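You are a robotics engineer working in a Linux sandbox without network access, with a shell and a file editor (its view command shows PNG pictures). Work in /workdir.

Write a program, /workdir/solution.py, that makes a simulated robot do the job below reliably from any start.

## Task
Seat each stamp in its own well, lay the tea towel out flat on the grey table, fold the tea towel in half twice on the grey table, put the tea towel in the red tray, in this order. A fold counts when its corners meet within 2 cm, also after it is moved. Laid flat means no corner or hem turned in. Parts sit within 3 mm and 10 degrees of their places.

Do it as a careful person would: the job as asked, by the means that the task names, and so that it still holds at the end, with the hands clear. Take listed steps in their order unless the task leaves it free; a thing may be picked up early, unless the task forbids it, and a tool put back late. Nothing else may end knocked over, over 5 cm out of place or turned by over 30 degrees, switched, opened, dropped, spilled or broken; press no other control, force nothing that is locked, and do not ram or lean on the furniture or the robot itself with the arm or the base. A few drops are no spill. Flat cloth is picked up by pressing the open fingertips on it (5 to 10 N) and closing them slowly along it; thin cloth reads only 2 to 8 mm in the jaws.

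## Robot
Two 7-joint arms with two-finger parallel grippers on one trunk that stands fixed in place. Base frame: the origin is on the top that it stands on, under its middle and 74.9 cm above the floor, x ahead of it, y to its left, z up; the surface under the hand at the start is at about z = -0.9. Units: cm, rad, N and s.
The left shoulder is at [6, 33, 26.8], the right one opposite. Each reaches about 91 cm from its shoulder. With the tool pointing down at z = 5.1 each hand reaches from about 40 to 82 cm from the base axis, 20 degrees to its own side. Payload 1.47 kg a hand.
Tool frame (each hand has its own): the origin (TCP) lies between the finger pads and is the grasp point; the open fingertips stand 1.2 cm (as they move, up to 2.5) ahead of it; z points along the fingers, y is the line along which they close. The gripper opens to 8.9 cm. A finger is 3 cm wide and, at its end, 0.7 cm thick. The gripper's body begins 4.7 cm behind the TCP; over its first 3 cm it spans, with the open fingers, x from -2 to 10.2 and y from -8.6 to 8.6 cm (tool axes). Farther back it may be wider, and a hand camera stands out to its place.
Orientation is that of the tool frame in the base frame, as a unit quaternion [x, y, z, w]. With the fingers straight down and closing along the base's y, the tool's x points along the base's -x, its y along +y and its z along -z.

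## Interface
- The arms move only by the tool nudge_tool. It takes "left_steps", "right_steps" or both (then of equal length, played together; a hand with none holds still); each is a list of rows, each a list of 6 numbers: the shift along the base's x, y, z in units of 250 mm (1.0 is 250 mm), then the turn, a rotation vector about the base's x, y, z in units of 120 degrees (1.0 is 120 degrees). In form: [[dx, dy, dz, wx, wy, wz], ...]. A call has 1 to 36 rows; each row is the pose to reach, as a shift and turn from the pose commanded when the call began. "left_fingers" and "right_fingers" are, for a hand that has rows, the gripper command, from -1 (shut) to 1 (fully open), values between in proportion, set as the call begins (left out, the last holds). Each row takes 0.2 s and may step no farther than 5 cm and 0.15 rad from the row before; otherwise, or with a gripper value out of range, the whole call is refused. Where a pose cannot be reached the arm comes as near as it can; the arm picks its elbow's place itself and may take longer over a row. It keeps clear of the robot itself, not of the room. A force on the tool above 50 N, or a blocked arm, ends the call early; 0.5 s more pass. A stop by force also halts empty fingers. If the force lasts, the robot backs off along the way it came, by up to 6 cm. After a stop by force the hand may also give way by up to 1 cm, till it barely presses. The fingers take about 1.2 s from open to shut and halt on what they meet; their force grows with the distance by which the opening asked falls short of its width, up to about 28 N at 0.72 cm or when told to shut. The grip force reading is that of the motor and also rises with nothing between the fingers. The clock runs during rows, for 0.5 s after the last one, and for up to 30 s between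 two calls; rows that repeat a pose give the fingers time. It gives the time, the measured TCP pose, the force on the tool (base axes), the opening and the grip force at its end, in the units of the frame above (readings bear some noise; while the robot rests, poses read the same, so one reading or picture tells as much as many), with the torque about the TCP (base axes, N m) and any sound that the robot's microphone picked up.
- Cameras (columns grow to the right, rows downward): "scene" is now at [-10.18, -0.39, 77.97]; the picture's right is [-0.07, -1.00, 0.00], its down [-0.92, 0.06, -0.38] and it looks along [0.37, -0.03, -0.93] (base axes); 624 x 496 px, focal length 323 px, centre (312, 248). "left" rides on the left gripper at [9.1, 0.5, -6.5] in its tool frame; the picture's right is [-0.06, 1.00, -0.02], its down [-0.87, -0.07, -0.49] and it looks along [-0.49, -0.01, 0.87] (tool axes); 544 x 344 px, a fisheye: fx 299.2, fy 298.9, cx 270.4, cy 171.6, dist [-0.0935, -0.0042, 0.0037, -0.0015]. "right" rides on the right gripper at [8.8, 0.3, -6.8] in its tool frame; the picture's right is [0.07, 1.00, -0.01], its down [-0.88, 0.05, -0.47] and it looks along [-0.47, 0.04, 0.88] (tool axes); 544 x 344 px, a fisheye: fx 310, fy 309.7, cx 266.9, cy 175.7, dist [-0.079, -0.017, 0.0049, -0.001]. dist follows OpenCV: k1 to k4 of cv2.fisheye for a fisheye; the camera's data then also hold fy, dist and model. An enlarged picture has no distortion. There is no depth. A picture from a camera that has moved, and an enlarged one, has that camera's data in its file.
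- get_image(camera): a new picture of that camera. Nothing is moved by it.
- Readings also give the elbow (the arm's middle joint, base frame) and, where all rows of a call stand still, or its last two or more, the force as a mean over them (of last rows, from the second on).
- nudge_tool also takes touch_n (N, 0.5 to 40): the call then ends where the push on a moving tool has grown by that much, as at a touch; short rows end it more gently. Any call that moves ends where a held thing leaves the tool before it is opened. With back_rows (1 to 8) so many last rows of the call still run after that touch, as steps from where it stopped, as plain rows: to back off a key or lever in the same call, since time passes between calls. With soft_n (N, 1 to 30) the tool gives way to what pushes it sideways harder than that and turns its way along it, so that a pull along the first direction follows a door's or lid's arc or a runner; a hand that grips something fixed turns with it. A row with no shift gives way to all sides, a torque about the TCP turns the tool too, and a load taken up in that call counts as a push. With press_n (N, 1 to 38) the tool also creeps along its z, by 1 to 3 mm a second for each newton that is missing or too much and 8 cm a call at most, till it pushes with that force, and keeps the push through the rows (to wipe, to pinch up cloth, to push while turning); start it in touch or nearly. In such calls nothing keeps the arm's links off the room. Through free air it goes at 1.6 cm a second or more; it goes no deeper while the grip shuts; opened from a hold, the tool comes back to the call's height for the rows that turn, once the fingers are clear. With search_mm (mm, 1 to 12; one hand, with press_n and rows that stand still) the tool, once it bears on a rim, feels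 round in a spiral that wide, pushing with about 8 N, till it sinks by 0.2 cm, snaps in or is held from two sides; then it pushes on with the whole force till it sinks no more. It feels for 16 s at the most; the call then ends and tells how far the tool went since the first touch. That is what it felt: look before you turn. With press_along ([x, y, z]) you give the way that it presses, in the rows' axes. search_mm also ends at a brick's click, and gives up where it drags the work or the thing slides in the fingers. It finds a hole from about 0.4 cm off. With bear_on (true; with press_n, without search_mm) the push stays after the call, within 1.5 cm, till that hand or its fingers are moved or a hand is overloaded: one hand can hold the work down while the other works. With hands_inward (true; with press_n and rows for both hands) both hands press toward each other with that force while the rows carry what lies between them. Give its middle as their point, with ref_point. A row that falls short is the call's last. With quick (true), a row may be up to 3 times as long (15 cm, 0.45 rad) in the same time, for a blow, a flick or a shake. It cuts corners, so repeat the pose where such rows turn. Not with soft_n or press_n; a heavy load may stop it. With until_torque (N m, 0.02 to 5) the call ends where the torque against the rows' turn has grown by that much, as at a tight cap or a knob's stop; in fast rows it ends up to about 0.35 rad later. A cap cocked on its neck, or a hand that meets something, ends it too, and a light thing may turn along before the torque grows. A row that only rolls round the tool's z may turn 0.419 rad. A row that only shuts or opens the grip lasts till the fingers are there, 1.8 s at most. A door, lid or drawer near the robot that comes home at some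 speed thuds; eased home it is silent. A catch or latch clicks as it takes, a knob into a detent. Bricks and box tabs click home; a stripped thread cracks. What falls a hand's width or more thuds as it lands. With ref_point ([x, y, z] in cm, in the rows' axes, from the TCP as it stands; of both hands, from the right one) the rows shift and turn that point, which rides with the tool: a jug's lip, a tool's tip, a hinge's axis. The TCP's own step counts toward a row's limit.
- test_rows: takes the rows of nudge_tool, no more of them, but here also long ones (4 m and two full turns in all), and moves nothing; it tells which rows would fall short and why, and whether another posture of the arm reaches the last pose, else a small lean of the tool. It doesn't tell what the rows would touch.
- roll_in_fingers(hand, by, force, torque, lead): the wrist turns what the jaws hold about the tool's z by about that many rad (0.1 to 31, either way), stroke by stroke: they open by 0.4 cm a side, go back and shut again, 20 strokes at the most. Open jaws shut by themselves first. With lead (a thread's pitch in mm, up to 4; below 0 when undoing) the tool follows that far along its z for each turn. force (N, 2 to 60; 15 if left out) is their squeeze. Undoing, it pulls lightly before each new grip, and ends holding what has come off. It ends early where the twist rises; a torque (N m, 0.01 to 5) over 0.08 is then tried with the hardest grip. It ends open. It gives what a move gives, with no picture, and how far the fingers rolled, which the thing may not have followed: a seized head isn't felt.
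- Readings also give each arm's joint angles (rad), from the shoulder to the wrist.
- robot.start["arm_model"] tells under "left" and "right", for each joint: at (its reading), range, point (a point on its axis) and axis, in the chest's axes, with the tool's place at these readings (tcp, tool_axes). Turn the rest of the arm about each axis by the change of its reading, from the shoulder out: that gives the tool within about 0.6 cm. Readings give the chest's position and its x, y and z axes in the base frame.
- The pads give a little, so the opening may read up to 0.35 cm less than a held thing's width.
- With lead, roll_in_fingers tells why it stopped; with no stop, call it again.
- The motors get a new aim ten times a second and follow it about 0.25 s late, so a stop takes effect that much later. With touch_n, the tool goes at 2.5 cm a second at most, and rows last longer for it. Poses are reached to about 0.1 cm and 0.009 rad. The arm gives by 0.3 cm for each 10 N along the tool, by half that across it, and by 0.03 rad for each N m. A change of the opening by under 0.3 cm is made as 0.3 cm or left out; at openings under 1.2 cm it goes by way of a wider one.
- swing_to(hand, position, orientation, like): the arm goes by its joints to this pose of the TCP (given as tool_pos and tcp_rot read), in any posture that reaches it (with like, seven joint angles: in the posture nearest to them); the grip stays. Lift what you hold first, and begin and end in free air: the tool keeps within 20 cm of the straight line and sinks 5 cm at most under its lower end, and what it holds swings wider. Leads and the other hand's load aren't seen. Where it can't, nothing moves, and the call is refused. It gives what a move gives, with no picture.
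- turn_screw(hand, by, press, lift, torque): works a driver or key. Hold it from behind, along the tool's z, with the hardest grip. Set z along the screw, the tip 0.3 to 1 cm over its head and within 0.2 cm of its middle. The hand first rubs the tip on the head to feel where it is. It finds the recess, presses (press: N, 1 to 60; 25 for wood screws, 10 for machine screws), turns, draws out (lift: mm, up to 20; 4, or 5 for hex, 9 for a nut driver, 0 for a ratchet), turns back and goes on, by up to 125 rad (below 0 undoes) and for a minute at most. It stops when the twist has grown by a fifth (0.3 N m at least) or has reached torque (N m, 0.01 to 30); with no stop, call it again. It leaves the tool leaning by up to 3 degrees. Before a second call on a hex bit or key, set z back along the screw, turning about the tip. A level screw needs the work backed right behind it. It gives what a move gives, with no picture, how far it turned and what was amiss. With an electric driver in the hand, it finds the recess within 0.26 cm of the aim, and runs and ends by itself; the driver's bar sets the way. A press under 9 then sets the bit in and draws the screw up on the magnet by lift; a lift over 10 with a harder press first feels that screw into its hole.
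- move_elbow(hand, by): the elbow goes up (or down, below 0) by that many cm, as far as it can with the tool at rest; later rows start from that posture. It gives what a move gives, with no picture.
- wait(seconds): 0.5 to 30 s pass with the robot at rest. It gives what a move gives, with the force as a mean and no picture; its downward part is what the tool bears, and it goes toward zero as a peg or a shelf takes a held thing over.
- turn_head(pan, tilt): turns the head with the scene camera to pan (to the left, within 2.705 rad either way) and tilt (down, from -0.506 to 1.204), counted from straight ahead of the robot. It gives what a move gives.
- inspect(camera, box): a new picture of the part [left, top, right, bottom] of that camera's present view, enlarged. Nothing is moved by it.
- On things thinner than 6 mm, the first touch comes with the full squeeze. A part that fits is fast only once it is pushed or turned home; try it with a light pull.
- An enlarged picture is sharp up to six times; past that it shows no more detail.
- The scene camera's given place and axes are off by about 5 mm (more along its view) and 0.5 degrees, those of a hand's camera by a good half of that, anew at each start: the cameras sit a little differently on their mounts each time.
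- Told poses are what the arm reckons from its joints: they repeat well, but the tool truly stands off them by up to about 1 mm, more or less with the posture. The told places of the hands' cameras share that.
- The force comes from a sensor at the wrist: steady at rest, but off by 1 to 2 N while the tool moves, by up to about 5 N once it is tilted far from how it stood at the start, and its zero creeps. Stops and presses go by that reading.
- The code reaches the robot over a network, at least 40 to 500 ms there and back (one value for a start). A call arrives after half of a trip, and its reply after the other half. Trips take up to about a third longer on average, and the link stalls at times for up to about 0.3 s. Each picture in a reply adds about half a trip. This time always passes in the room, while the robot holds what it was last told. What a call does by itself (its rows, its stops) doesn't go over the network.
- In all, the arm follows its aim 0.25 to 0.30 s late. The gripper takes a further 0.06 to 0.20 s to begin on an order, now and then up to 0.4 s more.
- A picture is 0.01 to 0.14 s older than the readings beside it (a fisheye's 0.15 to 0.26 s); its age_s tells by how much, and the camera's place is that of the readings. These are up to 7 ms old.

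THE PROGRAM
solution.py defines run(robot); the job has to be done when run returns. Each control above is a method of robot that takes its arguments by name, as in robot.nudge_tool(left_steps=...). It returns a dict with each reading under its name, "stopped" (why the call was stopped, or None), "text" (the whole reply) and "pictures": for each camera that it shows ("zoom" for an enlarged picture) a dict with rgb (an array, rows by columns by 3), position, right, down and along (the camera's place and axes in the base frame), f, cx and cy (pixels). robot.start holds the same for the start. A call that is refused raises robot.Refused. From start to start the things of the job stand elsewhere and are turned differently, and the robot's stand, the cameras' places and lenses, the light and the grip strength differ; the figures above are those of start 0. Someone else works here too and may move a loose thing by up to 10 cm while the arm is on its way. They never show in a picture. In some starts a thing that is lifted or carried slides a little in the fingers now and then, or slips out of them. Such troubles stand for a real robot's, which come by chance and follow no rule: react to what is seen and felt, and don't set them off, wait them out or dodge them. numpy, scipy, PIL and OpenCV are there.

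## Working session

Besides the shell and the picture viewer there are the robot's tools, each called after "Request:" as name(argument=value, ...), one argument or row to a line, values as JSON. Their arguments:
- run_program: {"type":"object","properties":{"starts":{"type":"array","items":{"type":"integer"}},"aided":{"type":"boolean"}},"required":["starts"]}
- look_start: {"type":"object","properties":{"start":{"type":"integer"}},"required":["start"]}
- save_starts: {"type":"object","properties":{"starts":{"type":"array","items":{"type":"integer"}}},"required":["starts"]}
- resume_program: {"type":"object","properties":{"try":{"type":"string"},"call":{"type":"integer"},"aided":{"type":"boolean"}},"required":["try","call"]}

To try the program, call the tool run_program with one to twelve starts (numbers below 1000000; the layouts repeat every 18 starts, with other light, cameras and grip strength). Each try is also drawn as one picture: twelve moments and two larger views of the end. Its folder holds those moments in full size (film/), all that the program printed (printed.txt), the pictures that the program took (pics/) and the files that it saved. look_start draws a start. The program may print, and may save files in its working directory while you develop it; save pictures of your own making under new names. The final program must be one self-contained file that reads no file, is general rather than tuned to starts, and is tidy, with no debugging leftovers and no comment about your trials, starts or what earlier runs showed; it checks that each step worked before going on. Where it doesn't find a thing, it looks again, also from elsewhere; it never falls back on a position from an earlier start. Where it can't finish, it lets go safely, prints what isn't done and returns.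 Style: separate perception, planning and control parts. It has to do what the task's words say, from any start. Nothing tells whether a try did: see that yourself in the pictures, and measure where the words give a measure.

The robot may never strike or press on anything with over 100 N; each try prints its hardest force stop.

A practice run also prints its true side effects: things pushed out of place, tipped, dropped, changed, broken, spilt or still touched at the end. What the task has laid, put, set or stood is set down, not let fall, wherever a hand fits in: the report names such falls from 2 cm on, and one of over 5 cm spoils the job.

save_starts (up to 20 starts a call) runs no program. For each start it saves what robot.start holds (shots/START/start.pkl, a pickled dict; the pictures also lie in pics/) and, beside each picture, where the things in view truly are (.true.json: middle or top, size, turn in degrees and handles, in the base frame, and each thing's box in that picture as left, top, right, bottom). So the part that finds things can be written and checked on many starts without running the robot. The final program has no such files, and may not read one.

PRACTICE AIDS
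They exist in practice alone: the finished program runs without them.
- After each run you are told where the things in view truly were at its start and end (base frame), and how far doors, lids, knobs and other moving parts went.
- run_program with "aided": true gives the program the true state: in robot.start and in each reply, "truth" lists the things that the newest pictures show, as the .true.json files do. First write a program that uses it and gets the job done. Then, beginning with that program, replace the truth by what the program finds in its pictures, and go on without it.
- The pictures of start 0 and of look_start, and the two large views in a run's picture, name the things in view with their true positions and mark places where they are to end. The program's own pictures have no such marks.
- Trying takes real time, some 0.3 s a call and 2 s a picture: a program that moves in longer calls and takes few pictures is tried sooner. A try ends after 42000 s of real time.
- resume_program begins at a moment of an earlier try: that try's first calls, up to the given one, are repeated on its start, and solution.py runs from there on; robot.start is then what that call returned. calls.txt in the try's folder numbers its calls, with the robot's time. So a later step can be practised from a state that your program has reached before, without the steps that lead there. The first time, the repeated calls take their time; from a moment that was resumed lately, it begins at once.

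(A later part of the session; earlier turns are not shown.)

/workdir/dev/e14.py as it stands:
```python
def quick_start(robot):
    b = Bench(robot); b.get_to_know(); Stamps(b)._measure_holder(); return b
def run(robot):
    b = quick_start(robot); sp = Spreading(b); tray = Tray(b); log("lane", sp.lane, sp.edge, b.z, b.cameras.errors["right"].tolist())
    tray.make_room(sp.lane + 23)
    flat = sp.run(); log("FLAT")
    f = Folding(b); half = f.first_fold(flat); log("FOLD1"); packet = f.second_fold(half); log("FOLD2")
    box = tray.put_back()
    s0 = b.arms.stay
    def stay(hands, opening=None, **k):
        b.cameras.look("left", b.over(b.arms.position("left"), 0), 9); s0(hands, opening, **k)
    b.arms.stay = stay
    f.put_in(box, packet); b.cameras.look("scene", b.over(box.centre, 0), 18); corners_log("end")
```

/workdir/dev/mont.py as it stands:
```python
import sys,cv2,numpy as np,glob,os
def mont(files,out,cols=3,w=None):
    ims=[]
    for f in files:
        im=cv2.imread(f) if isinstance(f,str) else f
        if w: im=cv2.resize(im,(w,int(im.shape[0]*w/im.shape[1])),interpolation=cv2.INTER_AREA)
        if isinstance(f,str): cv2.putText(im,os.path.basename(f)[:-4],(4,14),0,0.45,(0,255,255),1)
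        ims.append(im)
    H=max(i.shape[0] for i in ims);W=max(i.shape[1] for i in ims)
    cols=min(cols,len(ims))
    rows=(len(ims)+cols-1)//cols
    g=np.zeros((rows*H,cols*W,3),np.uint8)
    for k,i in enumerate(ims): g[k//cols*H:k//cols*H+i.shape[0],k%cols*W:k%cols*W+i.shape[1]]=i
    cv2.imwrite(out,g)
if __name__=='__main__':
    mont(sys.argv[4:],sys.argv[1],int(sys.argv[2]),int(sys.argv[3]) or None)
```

```bash
cd /workdir; for s in 0 2 3; do echo == $s; grep -vE "TRAY|PINCH True" runs/021_start$s/log.txt | sed 's/d01 d32.*//; s/; the commanded.*one//' | cut -c1-190 | head -38; done
```

```text
== 0
[35 t=52] lane 0.0 60.48508505838642 -0.8599795884062148 [-0.014834906646292669, 0.005537749125172837, 0.24112578439760443, 0.001998521726228788, -0.0049449767844666, -0.00013755619935056678
[50 t=75] LOOK 291 [([20.8, -7.2], 0.93, 'r')]
[50 t=75]   TRUE  [[20.1, -6.8, -0.8], [34.8, -9.8, -0.8], [43.3, 0.2, -0.8], [29.3, -6.7, 5.5]] 0.21 6.2 
[66 t=104] LOOK 390 [([59.4, -15.1], 0.53, 'r'), ([23.0, 7.7], 0.58, 'l')]
[66 t=104]   TRUE  [[59.1, -13.5, 21.1], [37.7, -2.5, -0.8], [22.6, 7.9, -0.8], [49.0, -7.3, -0.7]] 0.26 21.1 
[89 t=146] LOOK 520 [([59.2, -20.3], 0.83, 'r'), ([41.1, 11.2], 0.92, 'r'), ([40.4, -4.5], 0.9, 'l')]
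[89 t=146]   TRUE  [[56.5, -22.3, 11.1], [40.4, 11.5, -0.4], [51.7, 18.3, 0.1], [41.4, -4.2, -0.8]] 0.37 11.1 
[92 t=151] SETBACK the corner has moved ['run', '_take_short_hem', '_take']
[105 t=172] LOOK 494 [([41.1, 10.9], 0.92, 'r'), ([41.0, -5.5], 0.9, 'l')]
[105 t=172]   TRUE  [[51.5, -15.9, 0.2], [40.4, 11.2, -0.4], [51.5, 18.2, 0.1], [42.0, -5.0, -0.8]] 0.35 3.1 
[108 t=177] SETBACK the corner has moved ['run', '_take_short_hem', '_take']
[116 t=187] LOOK 494 [([41.0, -5.6], 0.89, 'l'), ([41.1, 11.0], 0.94, 'r')]
[116 t=187]   TRUE  [[51.5, -15.9, 0.2], [40.4, 11.2, -0.4], [51.5, 18.2, 0.1], [42.0, -5.0, -0.8]] 0.35 3.1 
[119 t=192] SETBACK the corner has moved ['run', '_take_short_hem', '_take']
[127 t=203] LOOK 494 [([41.1, 10.9], 0.94, 'r'), ([41.0, -5.4], 0.88, 'l')]
[127 t=203]   TRUE  [[51.5, -15.9, 0.2], [40.4, 11.2, -0.4], [51.5, 18.2, 0.1], [42.0, -5.0, -0.8]] 0.35 3.1 
[130 t=208] SETBACK the corner has moved ['run', '_take_short_hem', '_take']
[138 t=219] LOOK 494 [([41.1, 10.9], 0.92, 'r'), ([40.9, -5.6], 0.9, 'l')]
[138 t=219]   TRUE  [[51.5, -15.9, 0.2], [40.4, 11.2, -0.4], [51.5, 18.2, 0.1], [42.0, -5.0, -0.8]] 0.35 3.1 
[141 t=224] SETBACK the corner has moved ['run', '_take_short_hem', '_take']
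[149 t=234] LOOK 494 [([41.0, -5.7], 0.89, 'l'), ([41.1, 10.9], 0.93, 'r')]
[149 t=234]   TRUE  [[51.5, -15.9, 0.2], [40.4, 11.2, -0.4], [51.5, 18.2, 0.1], [42.0, -5.0, -0.8]] 0.35 3.1 
[152 t=238] SETBACK the corner has moved ['run', '_take_short_hem', '_take']
[158 t=248] SETBACK the towel does not lie flat ['<module>', 'run', 'run']
== 2
[36 t=49] lane 0.48202681148274706 59.75098295572013 -0.34997452427836306 [-0.006455001802264347, 0.12744178523546776, -0.22120894792053278, -0.004920789870248348, 0.0016836100575934826, -0.
[51 t=68] LOOK 379 [([28.2, -6.5], 0.92, 'r')]
[51 t=68]   TRUE  [[27.4, -6.5, -0.3], [43.1, -2.3, -0.3], [45.6, 11.1, -0.3], [32.5, 9.3, -0.1]] 0.27 6.9 
[66 t=94] LOOK 412 [([61.6, -11.7], 0.93, 'r'), ([31.8, 7.2], 0.93, 'l')]
[66 t=94]   TRUE  [[59.4, -13.4, 20.9], [30.7, -2.0, 0.6], [30.9, 7.2, -0.3], [42.6, -3.7, 1.1]] 0.27 21.0 
[91 t=133] LOOK 322 [([46.4, 15.3], 0.92, 'r')]
[91 t=133]   TRUE  [[55.8, -19.1, 10.8], [45.6, 15.4, -0.1], [51.0, 18.5, 0.2], [49.4, 3.0, -0.1]] 0.29 11.0 
[96 t=146] LOOK 346 [([30.8, -5.9], 0.73, 'r'), ([61.6, -11.1], 0.91, 'r')]
[96 t=146]   TRUE  [[59.3, -13.4, 21.0], [30.1, -6.0, -0.1], [30.9, 2.5, -0.3], [42.3, -2.4, 1.9]] 0.22 21.2 
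[119 t=186] LOOK 308 [([56.7, 19.5], 0.67, 'l'), ([44.1, 14.9], 0.76, 'r')]
[119 t=186]   TRUE  [[55.8, -19.0, 11.0], [45.0, 14.9, -0.3], [54.8, 19.7, 0.1], [51.0, 6.2, 2.1]] 0.24 11.1 
[119 t=186] SETBACK no short hem was found ['run', 'run', '_take_short_hem']
[132 t=203] LOOK 354 [([56.8, 19.5], 0.63, 'l'), ([44.1, 14.9], 0.78, 'r')]
[132 t=203]   TRUE  [[50.8, -18.3, -0.3], [45.0, 14.8, -0.3], [54.8, 19.7, 0.1], [51.1, 6.0, 2.0]] 0.26 3.9 
[149 t=234] LOOK 370 [([32.6, -4.9], 0.76, 'r'), ([34.5, 7.6], 0.87, 'l')]
[149 t=234]   TRUE  [[32.2, 7.6, 1.7], [59.3, -10.2, 16.0], [59.8, -13.9, 3.8], [34.2, 0.7, -0.3]] 0.24 22.4 
[152 t=240] SETBACK the corner has moved ['_take_short_hem', '_fan_out', '_take']
[165 t=261] LOOK 358 [([32.6, -4.6], 0.86, 'r'), ([56.0, -17.8], 0.73, 'r'), ([57.8, -13.1], 0.56, 'r'), ([34.6, 7.8], 0.83, 'l')]
[165 t=261]   TRUE  [[32.6, 7.8, 1.7], [53.2, -9.8, 1.6], [54.5, -17.7, 0.5], [34.4, 0.9, -0.3]] 0.25 5.1 
[180 t=285] LOOK 418 [([38.7, 6.5], 0.9, 'l')]
[180 t=285]   TRUE  [[58.9, -16.6, 12.1], [36.4, 6.4, 2.4], [26.9, -2.5, 0.9], [61.8, -6.8, 3.6]] 0.31 19.9 
[203 t=324] LOOK 372 [([52.1, -15.0], 0.9, 'l'), ([49.5, 20.7], 0.54, 'l'), ([44.2, 17.2], 0.91, 'r')]
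[203 t=324]   TRUE  [[49.3, -14.5, 2.5], [43.3, 17.2, 0.0], [48.6, 20.2, -0.3], [57.9, -8.3, 1.1]] 0.24 9.8 
[209 t=337] LOOK 476 [([24.2, -8.7], 0.84, 'r'), ([37.4, 4.7], 0.71, 'l')]
[209 t=337]   TRUE  [[57.2, -17.0, 11.3], [36.6, 4.4, -0.3], [23.7, -8.2, -0.3], [61.6, -8.2, 3.1]] 0.33 19.9 
[234 t=376] LOOK 429 [([41.8, 15.3], 0.93, 'r')]
[234 t=376]   TRUE  [[49.3, -14.5, 3.5], [40.8, 15.3, 0.2], [51.4, 18.2, 0.3], [56.9, -8.5, 0.3]] 0.29 9.9 
[234 t=376] SETBACK no short hem was found ['run', 'run', '_take_short_hem']
[247 t=393] LOOK 446 [([49.9, -12.8], 0.91, 'l'), ([41.5, 14.3], 0.93, 'r')]
[247 t=393]   TRUE  [[48.9, -12.8, -0.3], [40.7, 14.3, 0.0], [50.9, 18.1, 0.3], [58.8, -7.9, 0.5]] 0.3 4.2 
[263 t=422] LOOK 545 []
[263 t=422]   TRUE  [[36.4, 1.7, 0.6], [59.4, -13.8, 19.2], [57.7, -19.3, 0.1], [25.5, 1.3, 1.6]] 0.35 20.1 
[286 t=460] LOOK 591 [([37.5, -8.2], 0.86, 'l'), ([44.5, 16.7], 0.92, 'r')]
[286 t=460]   TRUE  [[43.7, 16.7, 0.0], [55.5, -20.2, 9.2], [35.8, -7.9, -0.3], [52.0, 18.5, -0.1]] 0.42 10.1 
[299 t=482] SPAN 23.62000822368282
[311 t=507] SHEET [[54.900001525878906, 15.899999618530273], [12.800000190734863, 13.699999809265137], [13.600000381469727, -14.100000381469727], [55.70000076293945, -12.0]] sides [42.1  27.
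[311 t=507]   TRUE  [[55.6, -8.7, -0.2], [13.6, -14.7, 0.4], [13.3, 15.0, 0.0], [54.2, 15.1, 0.4]] 0.84 2.1 
[323 t=524] SETBACK the right elbow has no room ['_move', 'move', '_mind_elbow']
== 3
[35 t=49] lane 0.0 56.84279035452809 -0.24998979032122437 [-0.33480835819034094, -0.22634132409233954, -0.6133400754328064, 0.0026403150328903487, 0.007968232384080712, -0.000583857308381953
[50 t=70] LOOK 355 [([26.9, -8.9], 0.91, 'r')]
[50 t=70]   TRUE  [[25.7, -9.8, -0.1], [41.3, -8.3, -0.1], [44.9, 5.1, -0.1], [31.4, 1.8, 0.3]] 0.26 7.0 
[66 t=96] LOOK 394 [([35.6, 6.6], 0.89, 'l'), ([25.4, -1.1], 0.74, 'r')]
[66 t=96]   TRUE  [[59.0, -13.3, 20.7], [33.8, 2.4, -0.1], [33.4, -5.9, -0.1], [52.8, -9.1, 4.1]] 0.29 20.7 
[89 t=136] LOOK 464 [([54.7, 19.0], 0.91, 'l'), ([40.8, 21.3], 0.76, 'r')]
[89 t=136]   TRUE  [[52.8, -19.3, 10.6], [53.5, 17.3, -0.1], [42.5, 19.4, -0.1], [46.1, -10.8, 0.7]] 0.37 11.0 
[94 t=148] LOOK 442 [([22.2, -3.1], 0.87, 'r')]
[94 t=148]   TRUE  [[59.1, -13.3, 20.7], [35.2, 2.3, -0.1], [21.0, -4.0, -0.1], [49.6, -7.4, 6.4]] 0.32 20.7 
[117 t=188] LOOK 358 [([54.6, 20.6], 0.88, 'l'), ([47.2, 23.6], 0.8, 'l')]
[117 t=188]   TRUE  [[52.8, -20.6, 10.6], [43.4, 14.4, 2.5], [45.8, 21.9, 0.4], [45.6, -7.4, 0.7]] 0.31 11.0 
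[117 t=188] SETBACK no short hem was found ['run', 'run', '_take_short_hem']
[130 t=206] LOOK 368 [([54.4, 20.8], 0.88, 'l'), ([47.1, 23.9], 0.87, 'l')]
[130 t=206]   TRUE  [[46.3, -15.6, 2.0], [43.5, 14.4, 2.5], [45.8, 22.2, 0.3], [45.4, -6.8, 0.1]] 0.29 5.8 
[146 t=236] LOOK 219 []
[146 t=236]   TRUE  [[46.1, 3.2, -0.1], [60.8, 17.1, 9.8], [56.4, 14.2, 13.1], [38.7, 6.7, -0.1]] 0.23 21.0 
[156 t=253]   SHORT left [34.   11.   37.75] -1.5707963267948966 at [33.46 10.43 37.76] -1.63 through carry
[157 t=255]   SHORT left [25.   12.48 37.75] -1.5707963267948966 at [25.78 13.05 37.96] -1.49 through carry
[169 t=275] LOOK 442 [([51.9, -20.1], 0.65, 'r'), ([49.3, 18.5], 0.91, 'r'), ([39.6, -8.6], 0.79, 'l')]
[169 t=275]   TRUE  [[40.7, -19.2, -0.1], [48.5, 17.3, 0.2], [50.5, 12.5, 2.5], [39.0, -9.8, -0.1]] 0.29 11.4 
[174 t=286] LOOK 231 [([40.5, 9.2], 0.68, 'l')]
[174 t=286]   TRUE  [[39.8, 0.4, 0.0], [62.8, 16.9, 10.2], [56.4, 14.1, 12.9], [39.7, 7.8, -0.1]] 0.24 20.9 
[183 t=300]   SHORT left [57.95 12.01 15.75] None at [58.27 11.86 16.94] -2.2 _bring_abreast _fan_out
[183 t=300]   SHORT right [47.65 -2.33 15.75] None at [47.33 -2.76 14.64] 1.08 _bring_abreast _fan_out
[184 t=303]   SHORT left [34.   11.   37.75] -1.5707963267948966 at [34.12  9.86 38.75] -1.57 through carry
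[184 t=303]   SHORT right [ 34.   -11.    37.75] 1.5707963267948966 at [33.11 -9.33 37.26] 1.63 through carry
[185 t=304]   STOP stopped in row 2 (left hand): the force on the tool passed its limit at 62 N (the readings are from after the stop) (hand on the other arm)
[185 t=304] SETBACK stopped in row 2 (left hand): the force on the tool passed its limit at 62 N (the readings are from after the stop) (hand on the other arm) ['through', '_move', 'move']
[186 t=306]   STOP stopped in row 7 (right hand): the force on the tool passed its limit at 59 N (the readings are from after the stop) (hand on the other arm)
[186 t=306] SETBACK stopped in row 7 (right hand): the force on the tool passed its limit at 59 N (the readings are from after the stop) (hand on the other arm) ['go', '_move', 'move']
[188 t=309]   SHORT left [33.52  8.45 38.14] None at [33.54  8.48 34.96] -1.6 shift set_down
[200 t=330] LOOK 311 [([30.3, -20.8], 0.87, 'l')]
[200 t=330]   TRUE  [[33.2, -19.8, 0.9], [30.6, -14.2, -0.1], [28.2, -7.6, -0.1], [25.6, -8.0, 0.0]] 0.21 7.8 
[203 t=334] SETBACK the corner has moved ['run', '_take_short_hem', '_take']
[211 t=345] LOOK 311 [([30.4, -20.9], 0.87, 'l')]
[211 t=345]   TRUE  [[33.2, -19.8, 0.9], [30.6, -14.2, -0.1], [28.2, -7.6, -0.1], [25.6, -8.0, 0.0]] 0.21 7.8 
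[228 t=382] LOOK 284 []
[228 t=382]   TRUE  [[60.3, 14.2, 18.1], [43.1, 0.3, 1.9], [35.6, 9.2, -0.1], [58.0, 7.3, 8.2]] 0.26 21.6 
```

```bash
cd /workdir && python3 dev/vw.py 21 all ' (look|measure) .* (look|measure) plan' 6 250 0:6
```

```text
42
```

View /workdir/out/m.png

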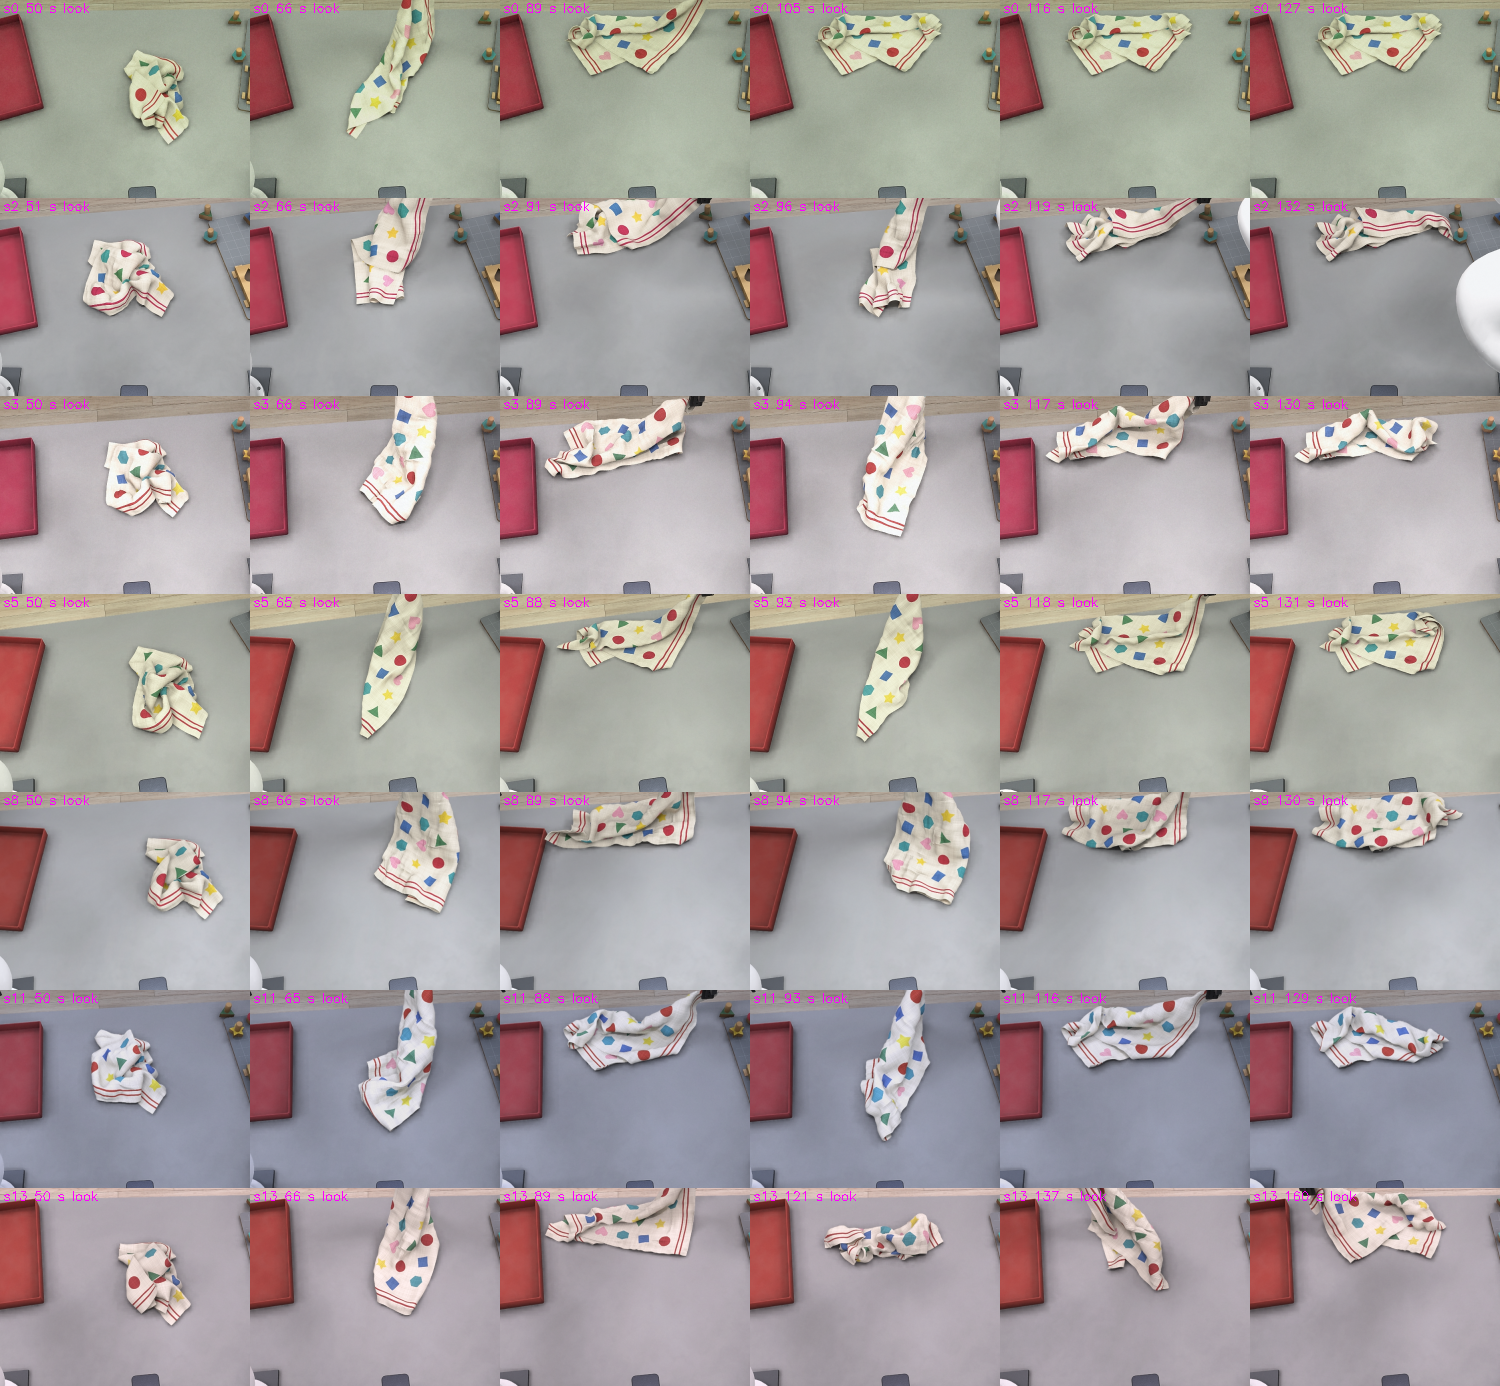

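```bash
cd /workdir && wc -l src/* dev/*.py && cat src/a_base.py
```

```text
   300 src/a_base.py
   240 src/b_see.py
   228 src/c_stamps.py
   120 src/d_towel.py
    75 src/f_plan.py
    31 src/g_plan.py
   218 src/h_job.py
   332 src/i_towel.py
   108 dev/cloth.py
   114 dev/core.py
    54 dev/dbg.py
     8 dev/dm.py
    29 dev/e1.py
    43 dev/e10.py
    18 dev/e11.py
    25 dev/e12.py
    18 dev/e13.py
    13 dev/e14.py
    26 dev/e2.py
    33 dev/e3.py
    21 dev/e4.py
    36 dev/e5.py
   155 dev/e6.py
   164 dev/e7.py
    14 dev/e8.py
   176 dev/e8lib.py
    13 dev/e9.py
    48 dev/ex.py
    27 dev/fit.py
    38 dev/ik.py
    11 dev/lib.py
    16 dev/mont.py
    15 dev/rp.py
    13 dev/t1.py
    16 dev/t2.py
    19 dev/t3.py
    10 dev/t4.py
    16 dev/t5.py
    13 dev/t6.py
    20 dev/t7.py
    19 dev/t8.py
    11 dev/t9.py
    12 dev/tab.py
    29 dev/vw.py
  2945 total
"""Seat the stamps, then lay out, fold twice and put away the tea towel.

Units are cm, rad and N in the robot's base frame. The file has four parts: geometry and
control, perception, planning, and the steps of the job.
"""
from collections import namedtuple
from contextlib import suppress
from copy import copy

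import cv2
import numpy as np
from scipy import ndimage as ndi
from scipy.optimize import least_squares, linear_sum_assignment
from scipy.spatial.transform import Rotation

HANDS = ("left", "right")
SIDE = {"left": 1, "right": -1}
OTHER = {"left": "right", "right": "left"}
SHOULDER = {"left": np.array([6.0, 33.0]), "right": np.array([6.0, -33.0])}
FULL_OPENING = 8.9
TIP = 2.55            # the nearly shut fingertips stand this far ahead of the TCP
ELBOW_RADIUS = 5.5
ELBOW_LIMIT = 3.13    # folded farther, the arm swings its elbow out by itself
UP = np.array([0.0, 0.0, 1.0])


class Setback(Exception):
    """A step did not work out; the caller looks again and retries or gives up."""


# ======================================================================================
# Geometry
# ======================================================================================

def wrap(angle, period=2 * np.pi):
    return (angle + period / 2) % period - period / 2


def norm(v):
    return np.linalg.norm(v, axis=-1)


def unit(v):
    v = np.asarray(v, float)
    return v / np.maximum(norm(v), 1e-9)[..., None]


def cross(a, b):
    return a[..., 0] * b[..., 1] - a[..., 1] * b[..., 0]


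def heading(v):
    return np.arctan2(v[1], v[0])


def direction(angle):
    return np.stack([np.cos(angle), np.sin(angle)], -1)


def turned(v, angle):
    c, s = np.cos(angle), np.sin(angle)
    return np.asarray(v, float) @ np.array([[c, s], [-s, c]])


def at(p, z):
    """The point or points p at the height z."""
    p = np.asarray(p, float)[..., :2]
    return np.concatenate([p, np.full(p.shape[:-1] + (1,), z)], -1)


def leaning(lean):
    """The rotation that swings a downward axis toward the level vector lean, by its length."""
    return Rotation.from_rotvec([lean[1], -lean[0], 0.0]).as_matrix()


def tool_axes(yaw, lean=(0.0, 0.0)):
    """Fingers down, the camera's side toward yaw, and then leant."""
    c, s = np.cos(yaw), np.sin(yaw)
    return leaning(lean) @ np.array([[c, s, 0.0], [s, -c, 0.0], [0.0, 0.0, -1.0]])


def yaw_and_lean(axes):
    z = axes[:, 2]
    lean = unit(z[:2]) * np.arctan2(norm(z[:2]), -z[2])
    return heading(leaning(-lean) @ axes[:, 0]), lean


def azimuth(hand, p):
    return heading(np.asarray(p[:2]) - SHOULDER[hand])


def reach_lean(hand, p):
    """The lean that keeps the arm off its own base when near, and off its full length when far."""
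    out = p[..., :2] - SHOULDER[hand]
    nearest = np.interp(p[..., 2], (5, 17), (24, 30))
    farthest = 7.6 + np.sqrt(62.5 ** 2 - np.minimum(p[..., 2] - 2, 58) ** 2)
    return unit(out) * (norm(out) - np.clip(norm(out), nearest, farthest))[..., None] / 24


class Line(namedtuple("Line", "point normal")):
    """A line on the table, with the side that counts as positive."""

    def distance(self, points):
        return (np.asarray(points)[..., :2] - self.point) @ self.normal

    def x_at(self, y):
        return self.point[0] - (y - self.point[1]) * self.normal[1] / self.normal[0]


# ======================================================================================
# Control
# ======================================================================================

Pose = namedtuple("Pose", "position yaw lean", defaults=(None, (0.0, 0.0)))


def exact_pose(hand, position, axes):
    """The pose that gives the tool just these axes, whatever lean its reach would add."""
    yaw, lean = yaw_and_lean(axes)
    return Pose(position, yaw, lean - reach_lean(hand, position))


class Linkage:
    """One arm's joints, to foresee where its elbow goes."""

    def __init__(self, model, chest):
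        self.model = {key: np.array(model[key], float) for key in ("at", "point", "axis", "tcp", "tool_axes")}
        self.chest = np.array(chest, float)

    def _pose(self, joints):
        """The tool's position and axes, the Jacobian (m and rad) and the elbow."""
        model, turn, origin, points, axes = self.model, np.eye(3), self.chest, [], []
        turns = Rotation.from_rotvec(model["axis"] * (joints - model["at"])[:, None]).as_matrix()
        for point, axis, own in zip(model["point"], model["axis"], turns):
            points.append(origin + turn @ point)
            axes.append(turn @ axis)
            origin, turn = origin + turn @ (point - own @ point), turn @ own
        tcp = origin + turn @ model["tcp"]
        jacobian = np.c_[np.cross(axes, tcp - np.array(points)) / 100, axes].T
        return tcp, turn @ model["tool_axes"].T, jacobian, points[3]

    def follow(self, joints, rows):
        """The joints and the elbow at each row, as the joints make the least moves."""
        postures, elbows = [], []
        for position, axes in rows:
            for share in (0.5, 1.0, 1.0):
                tcp, now, jacobian, elbow = self._pose(joints)
                error = np.r_[(position - tcp) / 100, Rotation.from_matrix(axes @ now.T).as_rotvec()]
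                joints = joints + share * jacobian.T @ np.linalg.solve(jacobian @ jacobian.T + 1e-4 * np.eye(6), error)
            postures.append(joints)
            elbows.append(elbow)
        return np.array(postures), np.array(elbows)

    def swivelled(self, joints, row, twist):
        """The posture for the same pose of the tool in which the third joint reads twist."""
        for _ in range(30):
            idle = np.linalg.svd(self._pose(joints)[2])[2][-1]
            if abs(joints[2] - twist) < 0.05 or abs(idle[2]) < 0.1:
                break
            joints = self.follow(joints + idle * np.clip((twist - joints[2]) / idle[2], -0.15, 0.15), [row])[0][0]
        return joints


class Arms:
    """Moves the hands through lists of poses and keeps the newest readings."""

    def __init__(self, robot):
        self.robot = robot
        self.readings = robot.start
        self.linkages = {hand: Linkage(robot.start["arm_model"][hand], robot.start["chest position"])
                         for hand in HANDS}
        self.wall = None      # the line behind the robot that the elbows keep clear of
        self.gripping = set()

    def call(self, name, **arguments):
        try:
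            reply = getattr(self.robot, name)(**arguments)
        except self.robot.Refused as refusal:
            raise Setback(str(refusal)) from refusal
        if "left_tool_pos" in reply:
            self.readings = reply
        return reply

    def position(self, hand):
        return np.array(self.readings[hand + "_tool_pos"], float)

    def axes(self, hand):
        return Rotation.from_quat(self.readings[hand + "_tcp_rot"]).as_matrix()

    def yaw(self, hand):
        return yaw_and_lean(self.axes(hand))[0]

    def joints(self, hand):
        return np.array(self.readings[hand + "_joint angles"], float)

    def opening(self, hand):
        return self.readings[hand + "_grip_width"]

    def squeeze(self, hand):
        return self.readings[hand + "_grasp_force"]

    def force(self, hand):
        return np.array(self.readings[hand + "_wrist_force"], float)

    def span(self):
        return norm(self.position("left") - self.position("right"))

    def _state(self, hand):
        """Position, lean and yaw in one vector; the yaw counts the turns of the wrist."""
        p = self.position(hand)
        yaw, lean = yaw_and_lean(self.axes(hand))
        wound = azimuth(hand, p) + SIDE[hand] * self.joints(hand)[6]
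        return np.r_[p, lean - reach_lean(hand, p), wound + wrap(yaw - wound)]

    def _rows(self, routes, step):
        """Cut routes into short rows; the hands pass their poses at the same time."""
        rows = {hand: [self._state(hand)] for hand in routes}
        for poses in zip(*routes.values()):
            legs, effort, shares = {}, np.full(40, 1e-6), np.linspace(0, 1, 41)
            for hand, pose in zip(routes, poses):
                last, ahead = rows[hand][-1], azimuth(hand, pose.position)
                yaw = last[5] if pose.yaw is None else ahead + wrap(pose.yaw - ahead)
                legs[hand] = np.r_[pose.position, pose.lean, yaw] - last
                fine = last + np.outer(shares, legs[hand])
                fine[:, 3:5] += reach_lean(hand, fine)
                steps = np.diff(fine, axis=0)
                effort = np.max([effort, norm(steps[:, :3]) / step, norm(steps[:, 3:]) / 0.13], 0)
            effort = np.r_[0, np.cumsum(effort)]
            shares = np.interp(np.linspace(0, effort[-1], 2 + int(effort[-1]))[1:], effort, shares)
            for hand, leg in legs.items():
                rows[hand] += list(rows[hand][-1] + np.outer(shares, leg))
        return {hand: [(r[:3], tool_axes(r[5], r[3:5] + reach_lean(hand, r))) for r in rows[hand]] for hand in rows}

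    def _mind_elbow(self, hand, rows):
        """Refuse rows that fold the arm too far; change its posture first if its elbow would near the wall."""
        linkage, joints = self.linkages[hand], self.joints(hand)

        def room(start):
            postures, elbows = linkage.follow(start, rows[1:])
            if postures[:, 3].max() > max(ELBOW_LIMIT, joints[3] + 0.01):
                return 0.0
            return self.wall.distance(elbows).min()

        present, enough = room(joints), ELBOW_RADIUS + 3
        if present > min(enough, self.wall.distance(self.readings[hand + "_elbow"]) - 0.7):
            return
        postures = [linkage.swivelled(joints, rows[0], twist) for twist in (-0.5, 0.0, 0.5)]
        rooms = [room(posture) for posture in postures]
        if max(rooms + [present]) < ELBOW_RADIUS + 1.5:
            raise Setback(f"the {hand} elbow has no room")
        if max(rooms) > present + 0.5:
            self.call("swing_to", hand=hand, position=self.position(hand).tolist(),
                      orientation=list(self.readings[hand + "_tcp_rot"]), like=postures[np.argmax(rooms)].tolist())

    def move(self, routes, step=4.5, opening=None, **options):
        """Take each hand through its pose or poses. Tells whether a touch ended the move."""
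        routes = {hand: [r] if isinstance(r, Pose) else r for hand, r in routes.items()}
        rows = self._rows(routes, step)
        for hand in rows if self.wall else ():
            self._mind_elbow(hand, rows[hand])
        while any(len(r) > 1 for r in rows.values()):
            steps = {hand: np.array([np.r_[(p - r[0][0]) / 25,
                                           Rotation.from_matrix(m @ r[0][1].T).as_rotvec() / np.radians(120)]
                                     for p, m in r[1:37]]) for hand, r in rows.items()}
            count = min(np.argmax(np.r_[norm(s[:, 3:]) > 0.98, True]) for s in steps.values())
            stopped = self._nudge({hand: s[:count] for hand, s in steps.items()}, opening, options)
            if not stopped:
                rows = {hand: r[count:] for hand, r in rows.items()}
            elif "left the tool" in stopped and not self.gripping & set(routes):
                return self.move(routes, step, opening, **options)
            elif "touch_n" in options and "left the tool" not in stopped and "blocked" not in stopped:
                return True
            else:
                raise Setback(stopped)
        return False

    def go(self, hand, position, yaw=None, lean=(0.0, 0.0), **options):
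        return self.move({hand: Pose(position, yaw, lean)}, **options)

    def shifted(self, hand, offset):
        """The hand's present pose, moved by an offset."""
        state = self._state(hand)
        return Pose(state[:3] + offset, None, state[3:5])

    def shift(self, hands, offset, **options):
        return self.move({hand: self.shifted(hand, offset) for hand in hands}, **options)

    def stay(self, hands, opening=None, rows=1, **options):
        """Keep the hands where they are, while the fingers move or the tools press."""
        self._nudge({hand: np.zeros((rows, 6)) for hand in hands}, opening, options)

    def _nudge(self, steps, opening, options):
        arguments = {hand + "_steps": s.tolist() for hand, s in steps.items()}
        if opening is not None:
            command = float(np.clip(2 * opening / FULL_OPENING - 1, -1, 1))
            arguments.update({hand + "_fingers": command for hand in steps})
            self.gripping = self.gripping | set(steps) if opening == 0 else self.gripping - set(steps)
        return self.call("nudge_tool", **arguments, **options)["stopped"]
```

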